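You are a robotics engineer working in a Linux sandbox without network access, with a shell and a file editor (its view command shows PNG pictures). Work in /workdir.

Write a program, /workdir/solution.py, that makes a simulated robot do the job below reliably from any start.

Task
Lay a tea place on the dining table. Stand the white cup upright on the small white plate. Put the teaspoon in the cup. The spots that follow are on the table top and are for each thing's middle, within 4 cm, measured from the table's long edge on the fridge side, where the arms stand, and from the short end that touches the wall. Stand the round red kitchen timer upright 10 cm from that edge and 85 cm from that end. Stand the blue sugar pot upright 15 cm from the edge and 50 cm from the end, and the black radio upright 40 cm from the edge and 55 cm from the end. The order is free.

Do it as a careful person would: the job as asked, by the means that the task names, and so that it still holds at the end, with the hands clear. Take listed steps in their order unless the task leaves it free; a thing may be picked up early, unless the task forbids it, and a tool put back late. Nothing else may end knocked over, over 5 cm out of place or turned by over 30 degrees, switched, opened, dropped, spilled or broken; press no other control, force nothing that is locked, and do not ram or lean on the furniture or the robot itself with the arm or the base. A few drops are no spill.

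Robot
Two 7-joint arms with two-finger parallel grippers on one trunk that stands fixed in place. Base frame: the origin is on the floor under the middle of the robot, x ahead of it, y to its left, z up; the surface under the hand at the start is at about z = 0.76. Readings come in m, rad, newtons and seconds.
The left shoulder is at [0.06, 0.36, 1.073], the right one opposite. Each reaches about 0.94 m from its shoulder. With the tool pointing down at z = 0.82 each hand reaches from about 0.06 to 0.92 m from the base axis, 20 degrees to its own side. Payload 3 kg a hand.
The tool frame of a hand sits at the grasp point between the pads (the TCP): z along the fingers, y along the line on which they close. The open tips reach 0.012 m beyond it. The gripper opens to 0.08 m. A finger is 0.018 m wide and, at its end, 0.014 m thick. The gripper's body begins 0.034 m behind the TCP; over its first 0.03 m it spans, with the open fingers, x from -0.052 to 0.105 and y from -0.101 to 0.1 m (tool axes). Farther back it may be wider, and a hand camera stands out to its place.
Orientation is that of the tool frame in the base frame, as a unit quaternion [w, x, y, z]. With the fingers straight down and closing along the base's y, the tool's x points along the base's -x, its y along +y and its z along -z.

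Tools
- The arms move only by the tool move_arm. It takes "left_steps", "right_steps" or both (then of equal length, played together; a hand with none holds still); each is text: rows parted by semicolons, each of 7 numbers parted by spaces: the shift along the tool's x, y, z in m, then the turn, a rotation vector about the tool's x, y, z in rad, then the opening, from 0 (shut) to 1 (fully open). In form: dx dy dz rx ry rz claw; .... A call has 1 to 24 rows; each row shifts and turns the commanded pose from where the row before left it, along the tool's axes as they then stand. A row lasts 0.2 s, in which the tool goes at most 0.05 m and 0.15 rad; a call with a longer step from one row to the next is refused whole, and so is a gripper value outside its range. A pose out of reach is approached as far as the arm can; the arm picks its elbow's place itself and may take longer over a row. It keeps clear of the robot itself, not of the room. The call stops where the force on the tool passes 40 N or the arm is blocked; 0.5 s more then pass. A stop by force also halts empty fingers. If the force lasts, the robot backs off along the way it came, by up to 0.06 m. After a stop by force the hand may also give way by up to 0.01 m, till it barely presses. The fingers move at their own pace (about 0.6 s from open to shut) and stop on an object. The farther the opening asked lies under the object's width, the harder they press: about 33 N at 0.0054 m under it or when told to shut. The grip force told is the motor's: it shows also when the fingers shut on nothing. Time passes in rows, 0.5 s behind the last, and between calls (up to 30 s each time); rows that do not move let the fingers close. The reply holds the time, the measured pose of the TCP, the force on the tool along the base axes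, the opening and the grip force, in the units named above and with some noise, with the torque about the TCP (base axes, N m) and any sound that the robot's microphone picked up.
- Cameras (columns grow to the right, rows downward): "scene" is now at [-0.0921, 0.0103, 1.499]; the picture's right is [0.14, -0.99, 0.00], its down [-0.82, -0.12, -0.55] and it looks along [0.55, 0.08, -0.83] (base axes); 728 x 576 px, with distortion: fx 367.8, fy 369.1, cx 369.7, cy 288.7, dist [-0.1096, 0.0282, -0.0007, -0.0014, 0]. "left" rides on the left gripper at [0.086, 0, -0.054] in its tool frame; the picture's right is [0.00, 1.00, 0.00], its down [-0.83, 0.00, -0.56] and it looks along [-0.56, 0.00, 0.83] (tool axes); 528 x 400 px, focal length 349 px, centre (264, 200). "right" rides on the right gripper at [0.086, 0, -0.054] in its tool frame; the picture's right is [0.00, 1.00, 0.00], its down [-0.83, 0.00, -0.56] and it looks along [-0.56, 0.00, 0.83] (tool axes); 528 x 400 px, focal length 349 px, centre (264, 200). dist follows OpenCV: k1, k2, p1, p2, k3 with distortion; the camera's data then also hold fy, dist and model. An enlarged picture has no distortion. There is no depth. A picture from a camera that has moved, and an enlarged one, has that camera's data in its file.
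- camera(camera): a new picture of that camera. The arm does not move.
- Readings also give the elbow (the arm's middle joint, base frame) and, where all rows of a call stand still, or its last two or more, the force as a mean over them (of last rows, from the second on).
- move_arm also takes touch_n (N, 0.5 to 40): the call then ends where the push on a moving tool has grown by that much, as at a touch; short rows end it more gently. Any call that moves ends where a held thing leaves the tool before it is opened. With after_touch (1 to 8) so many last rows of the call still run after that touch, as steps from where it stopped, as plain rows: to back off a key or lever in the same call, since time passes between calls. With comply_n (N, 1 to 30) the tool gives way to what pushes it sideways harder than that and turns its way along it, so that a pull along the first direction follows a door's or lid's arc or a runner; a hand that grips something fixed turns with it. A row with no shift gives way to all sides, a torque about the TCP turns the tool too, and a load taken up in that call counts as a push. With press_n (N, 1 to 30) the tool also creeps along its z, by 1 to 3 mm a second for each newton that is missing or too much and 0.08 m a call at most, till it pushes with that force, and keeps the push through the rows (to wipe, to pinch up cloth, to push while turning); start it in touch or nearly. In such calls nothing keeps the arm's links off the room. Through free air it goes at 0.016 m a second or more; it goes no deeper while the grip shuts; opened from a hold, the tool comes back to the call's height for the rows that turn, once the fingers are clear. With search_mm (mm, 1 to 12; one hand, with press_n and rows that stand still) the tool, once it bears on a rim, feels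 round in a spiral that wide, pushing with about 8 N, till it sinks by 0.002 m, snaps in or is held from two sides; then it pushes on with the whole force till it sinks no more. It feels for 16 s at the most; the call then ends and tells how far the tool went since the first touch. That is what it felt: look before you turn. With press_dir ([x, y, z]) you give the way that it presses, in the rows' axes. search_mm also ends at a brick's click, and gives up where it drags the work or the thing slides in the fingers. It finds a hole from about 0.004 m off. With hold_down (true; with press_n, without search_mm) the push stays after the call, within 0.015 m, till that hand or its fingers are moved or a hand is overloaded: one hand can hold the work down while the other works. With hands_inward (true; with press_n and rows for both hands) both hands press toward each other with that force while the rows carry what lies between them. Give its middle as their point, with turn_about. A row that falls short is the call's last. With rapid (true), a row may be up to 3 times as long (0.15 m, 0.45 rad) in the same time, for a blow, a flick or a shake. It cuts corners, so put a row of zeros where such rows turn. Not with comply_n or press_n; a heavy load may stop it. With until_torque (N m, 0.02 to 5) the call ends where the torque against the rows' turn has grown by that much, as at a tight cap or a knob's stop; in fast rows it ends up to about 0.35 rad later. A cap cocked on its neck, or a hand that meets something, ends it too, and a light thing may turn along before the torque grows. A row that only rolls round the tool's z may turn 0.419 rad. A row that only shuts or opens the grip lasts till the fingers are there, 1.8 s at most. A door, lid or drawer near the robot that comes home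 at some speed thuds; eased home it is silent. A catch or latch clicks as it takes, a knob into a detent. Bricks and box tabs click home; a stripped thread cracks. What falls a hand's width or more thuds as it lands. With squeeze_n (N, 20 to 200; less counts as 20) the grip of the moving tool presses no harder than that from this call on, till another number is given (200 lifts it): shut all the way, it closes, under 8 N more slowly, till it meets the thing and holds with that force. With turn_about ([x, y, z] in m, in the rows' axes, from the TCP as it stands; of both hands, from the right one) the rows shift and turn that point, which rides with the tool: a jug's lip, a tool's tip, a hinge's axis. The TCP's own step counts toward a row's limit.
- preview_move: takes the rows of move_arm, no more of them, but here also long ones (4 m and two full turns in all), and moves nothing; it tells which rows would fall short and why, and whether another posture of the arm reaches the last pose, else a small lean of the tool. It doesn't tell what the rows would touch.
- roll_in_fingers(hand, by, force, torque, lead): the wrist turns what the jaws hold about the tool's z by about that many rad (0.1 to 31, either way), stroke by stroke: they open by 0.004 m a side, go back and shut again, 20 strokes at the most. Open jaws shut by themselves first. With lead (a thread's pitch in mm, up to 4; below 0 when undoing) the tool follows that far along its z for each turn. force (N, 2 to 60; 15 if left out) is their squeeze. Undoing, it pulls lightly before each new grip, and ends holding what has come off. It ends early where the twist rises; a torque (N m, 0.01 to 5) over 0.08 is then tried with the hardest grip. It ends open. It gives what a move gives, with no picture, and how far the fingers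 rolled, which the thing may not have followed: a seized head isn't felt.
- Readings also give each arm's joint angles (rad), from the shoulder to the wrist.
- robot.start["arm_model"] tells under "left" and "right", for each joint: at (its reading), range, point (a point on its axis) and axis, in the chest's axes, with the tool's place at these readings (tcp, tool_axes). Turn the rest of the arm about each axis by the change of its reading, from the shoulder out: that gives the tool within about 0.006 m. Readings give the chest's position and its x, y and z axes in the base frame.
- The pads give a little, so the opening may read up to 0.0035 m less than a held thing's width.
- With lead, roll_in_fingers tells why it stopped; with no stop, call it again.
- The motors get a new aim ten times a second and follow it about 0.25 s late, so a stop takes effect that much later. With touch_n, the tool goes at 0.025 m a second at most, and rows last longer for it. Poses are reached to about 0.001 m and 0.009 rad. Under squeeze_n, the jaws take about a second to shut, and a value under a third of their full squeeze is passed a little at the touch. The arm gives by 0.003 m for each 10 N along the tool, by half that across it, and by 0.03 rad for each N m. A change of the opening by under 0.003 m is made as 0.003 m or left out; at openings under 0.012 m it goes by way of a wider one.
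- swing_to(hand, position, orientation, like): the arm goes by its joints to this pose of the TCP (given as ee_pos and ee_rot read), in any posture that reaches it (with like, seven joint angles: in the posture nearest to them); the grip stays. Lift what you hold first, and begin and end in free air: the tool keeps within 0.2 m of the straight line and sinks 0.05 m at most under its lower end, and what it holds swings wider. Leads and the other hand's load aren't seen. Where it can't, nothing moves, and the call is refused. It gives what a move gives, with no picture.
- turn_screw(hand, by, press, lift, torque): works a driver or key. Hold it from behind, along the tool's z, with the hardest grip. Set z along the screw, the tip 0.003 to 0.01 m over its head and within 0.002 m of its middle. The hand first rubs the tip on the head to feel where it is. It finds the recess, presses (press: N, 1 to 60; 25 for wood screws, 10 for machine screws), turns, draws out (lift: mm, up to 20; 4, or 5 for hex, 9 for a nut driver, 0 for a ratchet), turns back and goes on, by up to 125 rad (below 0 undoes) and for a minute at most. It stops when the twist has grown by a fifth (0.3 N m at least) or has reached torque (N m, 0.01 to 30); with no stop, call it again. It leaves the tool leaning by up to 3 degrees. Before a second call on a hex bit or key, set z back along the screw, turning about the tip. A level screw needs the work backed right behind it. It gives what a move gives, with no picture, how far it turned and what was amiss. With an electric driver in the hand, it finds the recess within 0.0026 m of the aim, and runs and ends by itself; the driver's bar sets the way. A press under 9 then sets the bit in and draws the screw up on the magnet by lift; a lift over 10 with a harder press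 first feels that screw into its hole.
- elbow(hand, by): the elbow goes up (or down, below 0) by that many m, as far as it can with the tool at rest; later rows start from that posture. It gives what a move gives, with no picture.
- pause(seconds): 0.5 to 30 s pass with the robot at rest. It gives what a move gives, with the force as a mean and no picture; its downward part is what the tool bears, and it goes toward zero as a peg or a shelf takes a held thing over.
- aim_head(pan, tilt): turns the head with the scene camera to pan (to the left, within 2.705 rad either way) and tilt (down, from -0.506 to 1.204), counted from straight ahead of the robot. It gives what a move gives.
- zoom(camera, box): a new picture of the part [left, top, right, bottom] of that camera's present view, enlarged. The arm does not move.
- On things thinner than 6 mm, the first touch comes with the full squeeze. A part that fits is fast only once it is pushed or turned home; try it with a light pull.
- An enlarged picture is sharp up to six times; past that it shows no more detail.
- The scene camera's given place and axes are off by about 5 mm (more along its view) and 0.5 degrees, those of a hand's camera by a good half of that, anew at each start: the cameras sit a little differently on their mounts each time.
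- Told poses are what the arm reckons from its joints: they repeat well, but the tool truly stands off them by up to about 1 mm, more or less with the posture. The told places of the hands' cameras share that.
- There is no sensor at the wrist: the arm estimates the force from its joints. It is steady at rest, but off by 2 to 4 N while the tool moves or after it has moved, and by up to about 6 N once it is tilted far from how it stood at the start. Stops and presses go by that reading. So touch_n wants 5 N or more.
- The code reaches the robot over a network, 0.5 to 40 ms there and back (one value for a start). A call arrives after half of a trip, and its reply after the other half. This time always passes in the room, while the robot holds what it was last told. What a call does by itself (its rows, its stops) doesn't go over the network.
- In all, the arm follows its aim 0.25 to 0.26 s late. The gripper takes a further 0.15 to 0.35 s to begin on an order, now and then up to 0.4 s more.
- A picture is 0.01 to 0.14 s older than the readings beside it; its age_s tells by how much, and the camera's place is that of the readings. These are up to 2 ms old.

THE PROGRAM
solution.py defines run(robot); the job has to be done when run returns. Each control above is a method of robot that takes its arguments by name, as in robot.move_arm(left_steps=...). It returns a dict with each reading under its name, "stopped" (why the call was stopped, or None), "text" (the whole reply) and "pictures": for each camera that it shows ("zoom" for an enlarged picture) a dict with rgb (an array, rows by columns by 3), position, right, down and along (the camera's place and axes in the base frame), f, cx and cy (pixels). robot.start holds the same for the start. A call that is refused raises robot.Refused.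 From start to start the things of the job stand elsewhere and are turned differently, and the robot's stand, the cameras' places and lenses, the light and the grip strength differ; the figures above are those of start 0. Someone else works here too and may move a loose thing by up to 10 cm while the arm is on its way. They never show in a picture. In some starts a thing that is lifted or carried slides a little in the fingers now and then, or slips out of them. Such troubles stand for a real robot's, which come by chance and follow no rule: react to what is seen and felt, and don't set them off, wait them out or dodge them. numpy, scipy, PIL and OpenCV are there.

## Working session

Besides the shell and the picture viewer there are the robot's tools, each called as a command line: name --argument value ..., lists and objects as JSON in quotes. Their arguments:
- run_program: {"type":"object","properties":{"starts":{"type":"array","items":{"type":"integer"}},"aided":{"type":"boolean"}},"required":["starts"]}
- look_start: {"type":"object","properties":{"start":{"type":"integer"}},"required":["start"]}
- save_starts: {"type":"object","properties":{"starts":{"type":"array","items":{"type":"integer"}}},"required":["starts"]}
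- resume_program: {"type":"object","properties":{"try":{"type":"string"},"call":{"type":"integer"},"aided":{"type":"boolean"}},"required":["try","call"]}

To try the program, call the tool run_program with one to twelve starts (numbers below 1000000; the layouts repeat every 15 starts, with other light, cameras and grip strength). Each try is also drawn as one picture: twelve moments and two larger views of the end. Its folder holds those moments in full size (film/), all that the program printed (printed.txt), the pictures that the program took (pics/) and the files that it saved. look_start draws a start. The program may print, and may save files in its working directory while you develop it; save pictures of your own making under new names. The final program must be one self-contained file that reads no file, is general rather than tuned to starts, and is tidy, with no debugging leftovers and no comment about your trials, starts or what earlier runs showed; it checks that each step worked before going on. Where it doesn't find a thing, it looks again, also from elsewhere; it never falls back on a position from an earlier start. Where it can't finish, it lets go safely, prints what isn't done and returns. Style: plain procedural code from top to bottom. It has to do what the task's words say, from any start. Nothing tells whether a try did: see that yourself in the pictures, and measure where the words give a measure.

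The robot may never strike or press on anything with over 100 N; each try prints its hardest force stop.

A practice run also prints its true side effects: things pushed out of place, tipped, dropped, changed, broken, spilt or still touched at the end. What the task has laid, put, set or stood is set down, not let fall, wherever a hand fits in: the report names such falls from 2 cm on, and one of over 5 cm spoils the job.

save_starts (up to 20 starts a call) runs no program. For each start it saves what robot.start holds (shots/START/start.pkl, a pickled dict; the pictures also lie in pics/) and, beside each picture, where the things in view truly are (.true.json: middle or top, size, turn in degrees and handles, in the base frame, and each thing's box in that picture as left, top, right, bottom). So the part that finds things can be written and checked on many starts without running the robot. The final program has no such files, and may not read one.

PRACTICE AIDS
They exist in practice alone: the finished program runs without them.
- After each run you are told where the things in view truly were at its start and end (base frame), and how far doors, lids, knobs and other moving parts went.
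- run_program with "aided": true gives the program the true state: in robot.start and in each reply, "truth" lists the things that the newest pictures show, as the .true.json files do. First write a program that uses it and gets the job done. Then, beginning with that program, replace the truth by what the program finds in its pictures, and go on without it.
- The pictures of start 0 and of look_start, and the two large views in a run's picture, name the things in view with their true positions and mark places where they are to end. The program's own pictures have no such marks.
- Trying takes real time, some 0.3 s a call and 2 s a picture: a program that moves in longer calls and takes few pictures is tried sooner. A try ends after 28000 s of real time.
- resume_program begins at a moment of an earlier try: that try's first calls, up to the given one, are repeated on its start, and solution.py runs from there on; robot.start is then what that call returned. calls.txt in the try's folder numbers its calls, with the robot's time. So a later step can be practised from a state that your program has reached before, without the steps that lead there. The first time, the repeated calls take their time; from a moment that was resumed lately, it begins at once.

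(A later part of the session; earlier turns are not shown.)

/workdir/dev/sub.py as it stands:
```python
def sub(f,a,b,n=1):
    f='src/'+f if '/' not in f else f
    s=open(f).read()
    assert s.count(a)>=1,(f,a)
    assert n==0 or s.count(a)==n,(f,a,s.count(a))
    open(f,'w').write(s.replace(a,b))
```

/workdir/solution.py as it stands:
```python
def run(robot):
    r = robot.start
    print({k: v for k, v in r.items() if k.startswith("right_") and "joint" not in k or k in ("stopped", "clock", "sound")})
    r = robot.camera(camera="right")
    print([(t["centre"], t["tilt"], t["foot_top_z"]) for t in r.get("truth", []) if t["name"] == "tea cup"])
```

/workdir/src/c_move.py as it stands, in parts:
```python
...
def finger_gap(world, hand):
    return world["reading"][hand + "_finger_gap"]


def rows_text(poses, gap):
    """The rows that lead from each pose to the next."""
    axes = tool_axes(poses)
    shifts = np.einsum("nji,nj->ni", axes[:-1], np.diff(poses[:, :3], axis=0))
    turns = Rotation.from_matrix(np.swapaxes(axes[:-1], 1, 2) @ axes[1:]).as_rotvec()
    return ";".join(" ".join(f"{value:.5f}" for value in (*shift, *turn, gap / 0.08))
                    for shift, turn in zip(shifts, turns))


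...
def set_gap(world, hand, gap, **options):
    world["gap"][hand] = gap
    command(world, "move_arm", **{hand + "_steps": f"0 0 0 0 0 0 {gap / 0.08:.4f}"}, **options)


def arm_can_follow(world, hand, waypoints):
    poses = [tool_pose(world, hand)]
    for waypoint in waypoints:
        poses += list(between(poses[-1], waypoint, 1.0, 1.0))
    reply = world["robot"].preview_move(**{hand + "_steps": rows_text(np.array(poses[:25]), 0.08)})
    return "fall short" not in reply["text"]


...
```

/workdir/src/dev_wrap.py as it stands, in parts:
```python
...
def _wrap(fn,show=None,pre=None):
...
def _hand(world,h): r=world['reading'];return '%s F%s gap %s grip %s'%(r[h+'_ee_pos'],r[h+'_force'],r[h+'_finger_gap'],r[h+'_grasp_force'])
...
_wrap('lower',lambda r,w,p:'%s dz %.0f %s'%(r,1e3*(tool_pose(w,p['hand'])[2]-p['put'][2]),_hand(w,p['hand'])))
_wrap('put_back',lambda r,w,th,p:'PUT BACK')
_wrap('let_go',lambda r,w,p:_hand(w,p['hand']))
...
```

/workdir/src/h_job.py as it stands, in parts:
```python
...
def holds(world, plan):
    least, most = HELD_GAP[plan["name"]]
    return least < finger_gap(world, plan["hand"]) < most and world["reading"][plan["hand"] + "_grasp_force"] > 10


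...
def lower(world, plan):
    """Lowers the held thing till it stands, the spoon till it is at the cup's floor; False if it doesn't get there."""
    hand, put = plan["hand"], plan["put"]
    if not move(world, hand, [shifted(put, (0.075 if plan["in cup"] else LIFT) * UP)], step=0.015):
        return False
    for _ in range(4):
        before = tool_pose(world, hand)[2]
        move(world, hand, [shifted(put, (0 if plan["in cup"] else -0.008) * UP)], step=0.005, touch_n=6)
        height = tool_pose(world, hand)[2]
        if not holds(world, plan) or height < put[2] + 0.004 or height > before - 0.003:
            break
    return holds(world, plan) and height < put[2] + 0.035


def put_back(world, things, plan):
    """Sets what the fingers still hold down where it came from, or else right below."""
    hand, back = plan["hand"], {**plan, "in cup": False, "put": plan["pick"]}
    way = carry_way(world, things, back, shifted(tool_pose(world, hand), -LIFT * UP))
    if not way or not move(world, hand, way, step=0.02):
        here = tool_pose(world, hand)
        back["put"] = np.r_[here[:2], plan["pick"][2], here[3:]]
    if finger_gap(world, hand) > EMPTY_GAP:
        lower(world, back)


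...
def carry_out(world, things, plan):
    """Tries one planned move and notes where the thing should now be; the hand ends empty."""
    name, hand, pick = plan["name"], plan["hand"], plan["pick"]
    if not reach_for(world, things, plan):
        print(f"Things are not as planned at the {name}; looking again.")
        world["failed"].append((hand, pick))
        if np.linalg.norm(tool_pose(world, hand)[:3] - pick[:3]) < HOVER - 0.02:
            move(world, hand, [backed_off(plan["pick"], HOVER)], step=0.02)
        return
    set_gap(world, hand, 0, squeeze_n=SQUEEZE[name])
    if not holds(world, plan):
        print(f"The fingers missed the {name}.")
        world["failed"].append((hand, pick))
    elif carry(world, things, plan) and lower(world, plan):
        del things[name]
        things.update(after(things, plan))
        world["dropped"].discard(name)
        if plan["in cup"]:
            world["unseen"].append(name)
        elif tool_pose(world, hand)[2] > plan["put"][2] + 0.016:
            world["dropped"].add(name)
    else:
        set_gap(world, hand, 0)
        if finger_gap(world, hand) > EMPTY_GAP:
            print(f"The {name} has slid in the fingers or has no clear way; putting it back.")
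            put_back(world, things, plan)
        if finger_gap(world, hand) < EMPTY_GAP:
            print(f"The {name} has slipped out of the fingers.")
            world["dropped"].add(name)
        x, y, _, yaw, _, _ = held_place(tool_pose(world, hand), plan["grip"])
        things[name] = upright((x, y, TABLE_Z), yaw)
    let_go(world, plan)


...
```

```bash
cd /workdir; cp -r src src_bak_v4; python - <<'E'
exec(open('dev/sub.py').read())
sub('c_move.py','''def rows_text(poses, gap):''','''def fingers_press(world, hand):
    return world["reading"][hand + "_grasp_force"] > 10


def rows_text(poses, gap):''')
sub('c_move.py','''def arm_can_follow(''','''def shut(world, hand, **options):
    """Closes the fingers and waits till they have come to rest; True if something is between them."""
    for _ in range(10):
        set_gap(world, hand, 0, **options)
        if fingers_press(world, hand) or finger_gap(world, hand) < EMPTY_GAP:
            break
    return finger_gap(world, hand) > EMPTY_GAP


def arm_can_follow(''')
sub('h_job.py','''most and world["reading"][plan["hand"] + "_grasp_force"] > 10''','''most and fingers_press(world, plan["hand"])''')
sub('h_job.py','''else LIFT) * UP)], step=0.015):''','''else LIFT) * UP)], step=0.015, touch_n=12):''')
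sub('h_job.py','''    if finger_gap(world, hand) > EMPTY_GAP:
        lower(world, back)''','''    if shut(world, hand):
        lower(world, back)''')
sub('h_job.py','''    set_gap(world, hand, 0, squeeze_n=SQUEEZE[name])
    if not holds(world, plan):''','''    if not shut(world, hand, squeeze_n=SQUEEZE[name]) or not holds(world, plan):''')
sub('h_job.py','''        set_gap(world, hand, 0)
        if finger_gap(world, hand) > EMPTY_GAP:
            print(f"The {name} has slid''','''        if shut(world, hand):
            print(f"The {name} has slid''')
sub('h_job.py','''        if finger_gap(world, hand) < EMPTY_GAP:
            print(f"The {name} has slipped''','''        if not shut(world, hand):
            print(f"The {name} has slipped''')
sub('dev_wrap.py',"_wrap('put_back'","_wrap('shut',lambda r,w,h,**k:'#%d %s %s'%(len(_L[0].log)-1,r,_hand(w,h)))\n_wrap('put_back'")
E
awk 'length>120' src/[a-h]_*.py; cat src/[a-h]_*.py src/dev_wrap.py > solution.py; python -m py_compile solution.py; sed -n '/^def lower/,/^# ---/p' src/h_job.py
```

```text
def lower(world, plan):
    """Lowers the held thing till it stands, the spoon till it is at the cup's floor; False if it doesn't get there."""
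    hand, put = plan["hand"], plan["put"]
    if not move(world, hand, [shifted(put, (0.075 if plan["in cup"] else LIFT) * UP)], step=0.015, touch_n=12):
        return False
    for _ in range(4):
        before = tool_pose(world, hand)[2]
        move(world, hand, [shifted(put, (0 if plan["in cup"] else -0.008) * UP)], step=0.005, touch_n=6)
        height = tool_pose(world, hand)[2]
        if not holds(world, plan) or height < put[2] + 0.004 or height > before - 0.003:
            break
    return holds(world, plan) and height < put[2] + 0.035


def put_back(world, things, plan):
    """Sets what the fingers still hold down where it came from, or else right below."""
    hand, back = plan["hand"], {**plan, "in cup": False, "put": plan["pick"]}
    way = carry_way(world, things, back, shifted(tool_pose(world, hand), -LIFT * UP))
    if not way or not move(world, hand, way, step=0.02):
        here = tool_pose(world, hand)
        back["put"] = np.r_[here[:2], plan["pick"][2], here[3:]]
    if shut(world, hand):
        lower(world, back)


def let_go(world, plan):
    """Opens fingers that are round something and draws the hand back."""
    hand = plan["hand"]
    if finger_gap(world, hand) > EMPTY_GAP:
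        set_gap(world, hand, np.clip(finger_gap(world, hand) + 0.01, OPEN_GAP[plan["name"]], 0.08))
    move(world, hand, [backed_off(tool_pose(world, hand), 0.08)], step=0.02)


def carry_out(world, things, plan):
    """Tries one planned move and notes where the thing should now be; the hand ends empty."""
    name, hand, pick = plan["name"], plan["hand"], plan["pick"]
    if not reach_for(world, things, plan):
        print(f"Things are not as planned at the {name}; looking again.")
        world["failed"].append((hand, pick))
        if np.linalg.norm(tool_pose(world, hand)[:3] - pick[:3]) < HOVER - 0.02:
            move(world, hand, [backed_off(plan["pick"], HOVER)], step=0.02)
        return
    if not shut(world, hand, squeeze_n=SQUEEZE[name]) or not holds(world, plan):
        print(f"The fingers missed the {name}.")
        world["failed"].append((hand, pick))
    elif carry(world, things, plan) and lower(world, plan):
        del things[name]
        things.update(after(things, plan))
        world["dropped"].discard(name)
        if plan["in cup"]:
            world["unseen"].append(name)
        elif tool_pose(world, hand)[2] > plan["put"][2] + 0.016:
            world["dropped"].add(name)
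    else:
        if shut(world, hand):
            print(f"The {name} has slid in the fingers or has no clear way; putting it back.")
            put_back(world, things, plan)
        if not shut(world, hand):
            print(f"The {name} has slipped out of the fingers.")
            world["dropped"].add(name)
        x, y, _, yaw, _, _ = held_place(tool_pose(world, hand), plan["grip"])
        things[name] = upright((x, y, TABLE_Z), yaw)
    let_go(world, plan)


# ---------------------------------------------------------------- the job
```

run_program --starts '[126,100,112,128]' --aided true

```text
start 126: the program ran to its end; ended at 493 s after 254 calls; force stops 0; side effects: none; picture: runs/028_start126/film.png
truly, at the start (base frame, m): tea cup middle [0.59, -0.349, 0.795], turned 135.0 degrees; dessert plate middle [0.489, 0.003, 0.772], turned -91.0 degrees; teaspoon middle [0.641, 0.382, 0.764], turned -118.0 degrees; kitchen timer middle [0.731, 0.401, 0.777], turned 0.0 degrees; dining table top [0.715, -0.205, 0.76], turned 90.0 degrees; sugar pot middle [0.432, 0.22, 0.803], turned -4.0 degrees; radio middle [0.774, -0.136, 0.856], turned 111.0 degrees; recipe file middle [0.5, 0.52, 0.915], turned 98.0 degrees; dial middle [0.731, 0.401, 0.808], turned to 0.0 degrees (shut 0.0, open 355.0); radio tuning knob middle [0.786, -0.026, 0.816], turned to 0.0 degrees (shut 0.0, open 270.0)
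truly, at the end (base frame, m): tea cup middle [0.476, 0.015, 0.799], turned 135.0 degrees; dessert plate middle [0.489, 0.003, 0.772], turned -91.0 degrees; teaspoon middle [0.476, 0.013, 0.825], turned -43.0 degrees; kitchen timer middle [0.435, -0.14, 0.777], turned 6.0 degrees; dining table top [0.715, -0.205, 0.76], turned 90.0 degrees; sugar pot middle [0.485, 0.211, 0.803], turned 6.0 degrees; radio middle [0.733, 0.158, 0.856], turned 128.0 degrees; recipe file middle [0.5, 0.52, 0.915], turned 98.0 degrees
truly, parts that move: dial turns from 0 (shut) to 355 (open) degrees: 0 at the start, 0 to 0.1 on the way, 0.1 at the end; radio tuning knob turns from 0 (shut) to 270 (open) degrees: 0 at the start, 0 to 0 on the way, 0 at the end
The timer has slipped out of the fingers.
Things are not as planned at the timer; looking again.
The pot has slid in the fingers or has no clear way; putting it back.
The tea place is laid.
moves 8 scans 4 moved 0 back 1 cpu 314

start 100: the program ran to its end; ended at 423 s after 229 calls; force stops 0; side effects: none; picture: runs/028_start100/film.png
truly, at the start (base frame, m): tea cup middle [0.46, -0.176, 0.795], turned -39.0 degrees; dessert plate middle [0.457, 0.0, 0.772], turned -79.0 degrees; teaspoon middle [0.644, 0.374, 0.764], turned -153.0 degrees; kitchen timer middle [0.488, 0.154, 0.777], turned -164.0 degrees; sugar pot middle [0.439, 0.331, 0.803], turned 94.0 degrees; radio middle [0.681, -0.285, 0.856], turned -81.0 degrees; radio volume knob middle [0.639, -0.345, 0.816], turned to 0.0 degrees (shut 0.0, open 270.0); recipe file middle [0.5, 0.52, 0.915], turned 98.0 degrees; radio tuning knob middle [0.646, -0.391, 0.816], turned to 0.0 degrees (shut 0.0, open 270.0); dial middle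 [0.488, 0.154, 0.808], turned to 0.0 degrees (shut 0.0, open 355.0)
truly, at the end (base frame, m): tea cup middle [0.471, -0.013, 0.799], turned -40.0 degrees; dessert plate middle [0.458, 0.0, 0.772], turned -79.0 degrees; teaspoon middle [0.445, 0.012, 0.825], turned -53.0 degrees; kitchen timer middle [0.435, -0.137, 0.777], turned -162.0 degrees; dining table top [0.715, -0.205, 0.76], turned 90.0 degrees; sugar pot middle [0.486, 0.211, 0.803], turned 91.0 degrees; radio middle [0.738, 0.167, 0.856], turned -50.0 degrees; recipe file middle [0.5, 0.52, 0.915], turned 98.0 degrees
truly, parts that move: radio volume knob turns from 0 (shut) to 270 (open) degrees: 0 at the start, 0 to 0 on the way, 0 at the end; radio tuning knob turns from 0 (shut) to 270 (open) degrees: 0 at the start, 0 to 0 on the way, 0 at the end; dial turns from 0 (shut) to 355 (open) degrees: 0 at the start, 0 to 0 on the way, 0 at the end
Things are not as planned at the timer; looking again.
The spoon has slipped out of the fingers.
The tea place is laid.
moves 7 scans 4 moved 0 back 0 cpu 251

start 112: the program ran to its end; ended at 280 s after 162 calls; force stops 0; side effects: none; picture: runs/028_start112/film.png
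truly, at the start (base frame, m): tea cup middle [0.462, -0.327, 0.795], turned 118.0 degrees; dessert plate middle [0.556, 0.016, 0.772], turned 91.0 degrees; teaspoon middle [0.625, 0.314, 0.764], turned 40.0 degrees; kitchen timer middle [0.771, 0.426, 0.777], turned 65.0 degrees; dining table top [0.715, -0.205, 0.76], turned 90.0 degrees; sugar pot middle [0.434, 0.266, 0.803], turned -152.0 degrees; radio middle [0.803, -0.089, 0.856], turned 108.0 degrees; recipe file middle [0.5, 0.52, 0.915], turned 98.0 degrees; dial middle [0.771, 0.426, 0.808], turned to 0.0 degrees (shut 0.0, open 355.0); radio tuning knob middle [0.821, 0.021, 0.816], turned to 0.0 degrees (shut 0.0, open 270.0)
truly, at the end (base frame, m): tea cup middle [0.543, 0.031, 0.8], turned 133.0 degrees; dessert plate middle [0.556, 0.016, 0.772], turned 91.0 degrees; teaspoon middle [0.542, 0.006, 0.825], turned 39.0 degrees; kitchen timer middle [0.434, -0.14, 0.777], turned 64.0 degrees; dining table top [0.715, -0.205, 0.76], turned 90.0 degrees; sugar pot middle [0.485, 0.213, 0.803], turned -156.0 degrees; radio middle [0.73, 0.157, 0.856], turned 123.0 degrees; recipe file middle [0.5, 0.52, 0.915], turned 98.0 degrees
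truly, parts that move: dial turns from 0 (shut) to 355 (open) degrees: 0 at the start, 0 to 0.2 on the way, 0.2 at the end; radio tuning knob turns from 0 (shut) to 270 (open) degrees: 0 at the start, 0 to 0 on the way, 0 at the end
The tea place is laid.
moves 5 scans 2 moved 0 back 0 cpu 194

start 128: the program ran to its end; ended at 447 s after 230 calls; force stops 0; side effects: none; picture: runs/028_start128/film.png
truly, at the start (base frame, m): tea cup middle [0.483, -0.339, 0.795], turned -127.0 degrees; dessert plate middle [0.637, -0.016, 0.772], turned -93.0 degrees; teaspoon middle [0.61, 0.239, 0.764], turned 90.0 degrees; kitchen timer middle [0.71, 0.365, 0.777], turned -135.0 degrees; dining table top [0.765, -0.155, 0.76], turned 90.0 degrees; sugar pot middle [0.488, 0.279, 0.803], turned 50.0 degrees; radio middle [0.768, -0.229, 0.856], turned -170.0 degrees; radio tuning knob middle [0.662, -0.196, 0.816], turned to 0.0 degrees (shut 0.0, open 270.0); radio volume knob middle [0.708, -0.187, 0.816], turned to 0.0 degrees (shut 0.0, open 270.0); dial middle [0.71, 0.365, 0.808], turned to 0.0 degrees (shut 0.0, open 355.0); recipe file middle [0.55, 0.57, 0.915], turned 98.0 degrees
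truly, at the end (base frame, m): tea cup middle [0.624, -0.025, 0.799], turned -143.0 degrees; dessert plate middle [0.637, -0.016, 0.772], turned -93.0 degrees; teaspoon middle [0.654, -0.023, 0.825], turned 154.0 degrees; kitchen timer middle [0.486, -0.088, 0.777], turned -135.0 degrees; dining table top [0.765, -0.155, 0.76], turned 90.0 degrees; sugar pot middle [0.538, 0.259, 0.803], turned 44.0 degrees; radio middle [0.787, 0.211, 0.856], turned -81.0 degrees; recipe file middle [0.55, 0.57, 0.915], turned 98.0 degrees
truly, parts that move: radio tuning knob turns from 0 (shut) to 270 (open) degrees: 0 at the start, 0 to 0 on the way, 0 at the end; radio volume knob turns from 0 (shut) to 270 (open) degrees: 0 at the start, 0 to 0 on the way, 0 at the end; dial turns from 0 (shut) to 355 (open) degrees: 0 at the start, 0 to 0 on the way, 0 at the end
The tea place is laid.
moves 6 scans 5 moved 0 back 0 cpu 304
```

```bash
cd /workdir; for s in 126 100; do echo == $s; grep -E "PLAN|STOP|shut|carry |lower|sits_well|PUT BACK|reach_for False|MOVED|UNSURE" runs/028_start$s/out.txt | cut -c1-165 | grep -v "force on the tool changed" | head -44; done
```

```text
== 126
  36.6 choose PLAN timer left cost 0.57 pick [ 0.731  0.401  0.792 -1.047  0.    -0.   ] put [ 0.434 -0.14   0.792 -1.047  0.    -0.   ] rise 0.045 (13s)
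  81.2 shut #35 True [0.7313, 0.4014, 0.7921] F[-0.7, 0.9, 2.6] gap 0.0616 grip 16.7 
  82.4   sits_well True [0.804, 0.838] 
  84.8   #38 STOP stopped in row 7 (left hand): the held thing left the tool; the commanded pose is now the measured one
  84.8 carry False [0.6501, 0.2541, 0.8372] F[0.9, 0.9, 0.8] gap 0.0444 grip 0.0 
  87.0 shut #41 False [0.6501, 0.2538, 0.8372] F[1.6, 1.2, -0.2] gap 0.0 grip 25.6 
  87.7 shut #42 False [0.6501, 0.2538, 0.8372] F[1.6, 1.2, -0.2] gap 0.0 grip 25.7 
  93.1   confirm timer UNSURE 
 123.5 choose PLAN timer left cost 0.46 pick [ 0.69   0.314  0.792 -0.785  0.    -0.   ] put [ 0.434 -0.14   0.792 -1.047  0.    -0.   ] rise 0.045 (21s)
 160.9 reach_for False [0.6899, 0.3151, 0.7925] F[-0.1, 0.0, 0.2] gap 0.0796 grip 0.0 
 166.7   confirm timer UNSURE 
 200.2 choose PLAN timer left cost 0.43 pick [ 0.758  0.286  0.792 -1.309  0.    -0.   ] put [ 0.434 -0.14   0.792 -1.309  0.    -0.   ] rise 0.045 (17s)
 242.9 shut #105 True [0.7584, 0.2861, 0.7919] F[0.4, 0.9, 0.3] gap 0.0612 grip 17.0 
 244.3   sits_well True [0.804, 0.84] 
 249.4 carry True [0.4351, -0.1402, 0.8357] F[0.7, 0.9, -0.4] gap 0.0612 grip 16.9 
 253.3 lower True dz -0 [0.4345, -0.1397, 0.7918] F[2.0, 0.0, -0.7] gap 0.0612 grip 17.1 
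 260.7 choose PLAN pot left cost 0.00 pick [ 0.398  0.163  0.824 -0.524  0.    -0.   ] put [ 0.451  0.154  0.824 -0.524  0.    -0.   ] rise 0.025 (10s)
 286.4 shut #129 True [0.3997, 0.1645, 0.8249] F[0.5, -0.2, 2.6] gap 0.005 grip 25.3 
 287.8   sits_well False [0.76, 0.847] 
 287.8 carry False [0.3987, 0.1635, 0.8493] F[-0.4, 0.4, -1.5] gap 0.0046 grip 26.2 
 288.7 shut #132 True [0.3987, 0.1635, 0.8493] F[-0.4, 0.3, -1.0] gap 0.0046 grip 25.9 
 290.2   shut #134 True [0.3987, 0.1635, 0.8493] F[-0.1, 0.3, -1.2] gap 0.0046 grip 25.6 
 291.9   lower True dz 24 [0.3993, 0.1632, 0.8483] F[0.4, 0.7, -0.3] gap 0.0046 grip 26.0 
 291.9 put_back PUT BACK 
 292.6 shut #137 True [0.3994, 0.1631, 0.8483] F[0.5, 0.7, -0.7] gap 0.0046 grip 26.4 
 299.3 choose PLAN pot left cost 0.00 pick [ 0.39   0.165  0.824 -0.516  0.    -0.   ] put [ 0.452  0.154  0.824 -0.516  0.    -0.   ] rise 0.025 (9s)
 324.8 shut #154 True [0.3903, 0.1655, 0.8247] F[0.0, 0.0, 2.1] gap 0.0048 grip 25.5 
 326.1   sits_well True [0.779, 0.871] 
 327.5 carry True [0.4523, 0.154, 0.8481] F[0.6, 0.8, -4.6] gap 0.0048 grip 25.5 
 330.9 lower True dz 0 [0.4544, 0.1566, 0.8244] F[0.6, -0.7, -1.9] gap 0.0048 grip 25.3 
 336.6 choose PLAN cup right cost 0.48 pick [ 0.603 -0.363  0.808 -0.768  0.    -0.   ] put [ 0.489  0.003  0.813 -0.768  0.    -0.   ] rise 0.045 (5s)
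 355.4 shut #178 True [0.6026, -0.3624, 0.8085] F[0.0, 0.3, 1.8] gap 0.0636 grip 17.3 
 356.6   sits_well True [0.803, 0.874] 
 360.5 carry True [0.4892, 0.0031, 0.8531] F[-0.1, 1.7, -1.1] gap 0.0636 grip 16.9 
 364.0 lower True dz -0 [0.489, 0.0022, 0.8129] F[-0.4, -0.3, -0.7] gap 0.0636 grip 16.7 
 371.9 choose PLAN spoon left cost 4.11 pick [ 0.659  0.419  0.772 -2.051  0.    -0.   ] put [ 0.468  0.019  0.877 -0.742  0.     1.17 ] rise 0.025 (4s)
 391.4 shut #202 True [0.6594, 0.4178, 0.7721] F[-0.1, 1.1, 0.8] gap 0.01 grip 27.4 
 398.8 carry True [0.4681, 0.0198, 0.9666] F[-0.2, 1.4, 0.2] gap 0.01 grip 27.6 
 404.6 lower True dz -0 [0.469, 0.0199, 0.8765] F[-0.8, 0.8, -0.6] gap 0.01 grip 28.2 
 443.7 choose PLAN radio right cost 1.12 pick [ 0.772 -0.136  0.948  1.968 -0.45  -0.   ] put [ 0.734  0.161  0.948  2.23  -0.45  -0.   ] rise 0.025 
 476.6 shut #242 True [0.772, -0.1368, 0.9472] F[-0.5, 0.4, 0.6] gap 0.0118 grip 17.2 
 481.3 carry True [0.7347, 0.1611, 0.9738] F[-1.1, 0.5, -9.9] gap 0.0118 grip 16.3 
 484.8 lower True dz 1 [0.7351, 0.1597, 0.9484] F[0.1, -0.6, -7.6] gap 0.0118 grip 17.1 
 493.1 choose NO PLAN 
== 100
  36.2 choose PLAN cup left cost 0.32 pick [ 0.446 -0.165  0.808 -0.698  0.    -0.   ] put [ 0.457 -0.001  0.813 -0.698  0.    -0.   ] rise 0.045 (7s)
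  80.8 shut #36 True [0.4466, -0.1634, 0.8073] F[0.5, 0.1, 1.1] gap 0.0634 grip 17.4 
  82.2   sits_well True [0.805, 0.876] 
  84.2 carry True [0.4562, -0.001, 0.8534] F[-1.2, -0.9, -2.2] gap 0.0634 grip 17.3 
  87.9 lower True dz -1 [0.4569, -0.0004, 0.8117] F[-0.1, -0.3, -0.1] gap 0.0634 grip 17.7 
  95.0 choose PLAN timer left cost 0.92 pick [ 0.488  0.153  0.792 -2.094  0.    -0.   ] put [ 0.435 -0.138  0.792 -1.047  0.    -0.   ] rise 0.025 (5s)
 111.8 reach_for False [0.4888, 0.1537, 0.7921] F[-0.5, -0.2, 2.2] gap 0.0801 grip 0.0 
 119.1   confirm timer UNSURE 
 149.7 choose PLAN spoon left cost 1.83 pick [ 0.694  0.4    0.774 -2.662  0.    -0.2  ] put [ 0.435  0.021  0.891 -0.829  0.     0.97 ] rise 0.025 (5s)
 170.9 shut #92 True [0.6942, 0.3983, 0.7735] F[-0.2, 0.6, 2.3] gap 0.011 grip 29.8 
 173.9   #94 STOP stopped in row 8 (left hand): the held thing left the tool; the commanded pose is now the measured one
 173.9 carry False [0.6882, 0.3147, 0.859] F[-1.9, 0.8, -0.2] gap 0.0 grip 27.5 
 174.7 shut #95 False [0.688, 0.3142, 0.8589] F[-2.0, 0.4, -0.1] gap 0.0 grip 27.0 
 175.4 shut #96 False [0.688, 0.3142, 0.8588] F[-2.0, 0.5, -0.2] gap 0.0 grip 27.0 
 182.0   confirm spoon UNSURE 
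 213.9 choose PLAN timer right cost 1.33 pick [ 0.544  0.19   0.792  1.571  0.    -0.   ] put [ 0.435 -0.138  0.792  1.571  0.    -0.   ] rise 0.100 (5s)
 259.3 shut #129 True [0.5434, 0.1893, 0.7919] F[1.0, 2.2, 0.7] gap 0.0618 grip 17.4 
 261.5   sits_well True [0.859, 0.894] 
 265.0 carry True [0.4348, -0.1388, 0.8924] F[1.9, 0.7, -0.2] gap 0.0618 grip 17.1 
 272.1 lower True dz 0 [0.4352, -0.1384, 0.792] F[-0.7, 2.5, -1.1] gap 0.0618 grip 17.6 
 278.8 choose PLAN pot left cost 0.03 pick [ 0.407  0.274  0.824 -0.524  0.    -0.   ] put [ 0.453  0.155  0.824 -0.524  0.    -0.   ] rise 0.025 
 293.8 shut #153 True [0.4064, 0.2747, 0.8248] F[-1.2, 0.6, 1.1] gap 0.0077 grip 28.1 
 295.2   sits_well True [0.778, 0.87] 
 297.1 carry True [0.453, 0.1556, 0.8487] F[-0.9, 0.6, -3.7] gap 0.0075 grip 29.3 
 300.6 lower True dz 4 [0.4515, 0.1591, 0.8277] F[-0.9, 1.0, -4.0] gap 0.0077 grip 29.5 
 306.5 choose PLAN spoon left cost 1.42 pick [ 0.678  0.341  0.774 -1.898  0.    -0.2  ] put [ 0.439  0.017  0.877 -0.851  0.     0.97 ] rise 0.025 
 322.5 shut #177 True [0.6786, 0.3386, 0.7736] F[-0.3, 0.1, 1.4] gap 0.0097 grip 28.3 
 329.3 carry True [0.4386, 0.0174, 0.968] F[-0.7, -0.2, 0.3] gap 0.0097 grip 28.3 
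 335.4 lower True dz -1 [0.4383, 0.0172, 0.8764] F[-1.8, 0.2, 0.3] gap 0.0097 grip 28.3 
 374.6 choose PLAN radio right cost 1.17 pick [ 0.68  -0.286  0.948  1.736 -0.45  -0.   ] put [ 0.735  0.161  0.948  2.26  -0.45  -0.   ] rise 0.025 
 406.9 shut #217 True [0.6799, -0.2862, 0.9468] F[-1.3, 1.4, 0.3] gap 0.0119 grip 20.4 
 412.0 carry True [0.736, 0.1599, 0.9697] F[1.1, 0.6, -10.5] gap 0.0119 grip 20.6 
 415.2 lower True dz 0 [0.7351, 0.1614, 0.9478] F[0.4, 2.2, -8.3] gap 0.0119 grip 21.0 
 422.4 choose NO PLAN 
```

```bash
cd /workdir; grep -E "PLAN|UNSURE|search|scan " runs/028_start128/out.txt | cut -c1-170
```

```text
  36.2   scan 6 views 
  36.2   search ['radio', 'plate', 'pot', 'cup', 'timer', 'spoon'] unseen [] (87s)
  36.2 choose PLAN radio right cost 1.21 pick [ 0.769 -0.229  0.947  0.177 -0.3   -0.   ] put [ 0.805 -0.037  0.947  1.486 -0.3   -0.   ] rise 0.025 (57s)
  96.2   confirm spoon UNSURE 
 128.0   scan 6 views 
 128.0   search ['spoon'] unseen [] (17s)
 128.0 choose PLAN timer left cost 0.37 pick [ 0.711  0.366  0.792 -0.524  0.    -0.   ] put [ 0.485 -0.087  0.792 -0.524  0.    -0.   ] rise 0.045 (7s)
 181.1   confirm spoon UNSURE 
 213.0   scan 6 views 
 213.0   search ['spoon'] unseen [] (18s)
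 213.0 choose PLAN cup right cost 0.43 pick [ 0.494 -0.324  0.808  0.908  0.    -0.   ] put [ 0.638 -0.015  0.813  0.646  0.    -0.   ] rise 0.045 
 263.2   confirm spoon UNSURE 
 296.4   scan 6 views 
 296.4   search ['spoon'] unseen [] (17s)
 296.4 choose PLAN spoon left cost 1.00 pick [ 0.611  0.184  0.775 -1.571  0.     0.6  ] put [ 0.664 -0.029  0.892 -0.524  0.    -0.57 ] rise 0.025 
 377.3   scan 6 views 
 377.3   search ['spoon'] unseen [] (17s)
 377.3 choose PLAN pot left cost 0.01 pick [ 0.488  0.345  0.824  0.     0.    -0.   ] put [ 0.535  0.328  0.824  0.     0.    -0.   ] rise 0.025 
 416.2 choose PLAN radio left cost 1.19 pick [ 0.809 -0.037  0.948 -1.673  0.45  -0.15 ] put [ 0.785  0.213  0.948 -1.411  0.45  -0.15 ] rise 0.025 
 446.9 choose NO PLAN 
```

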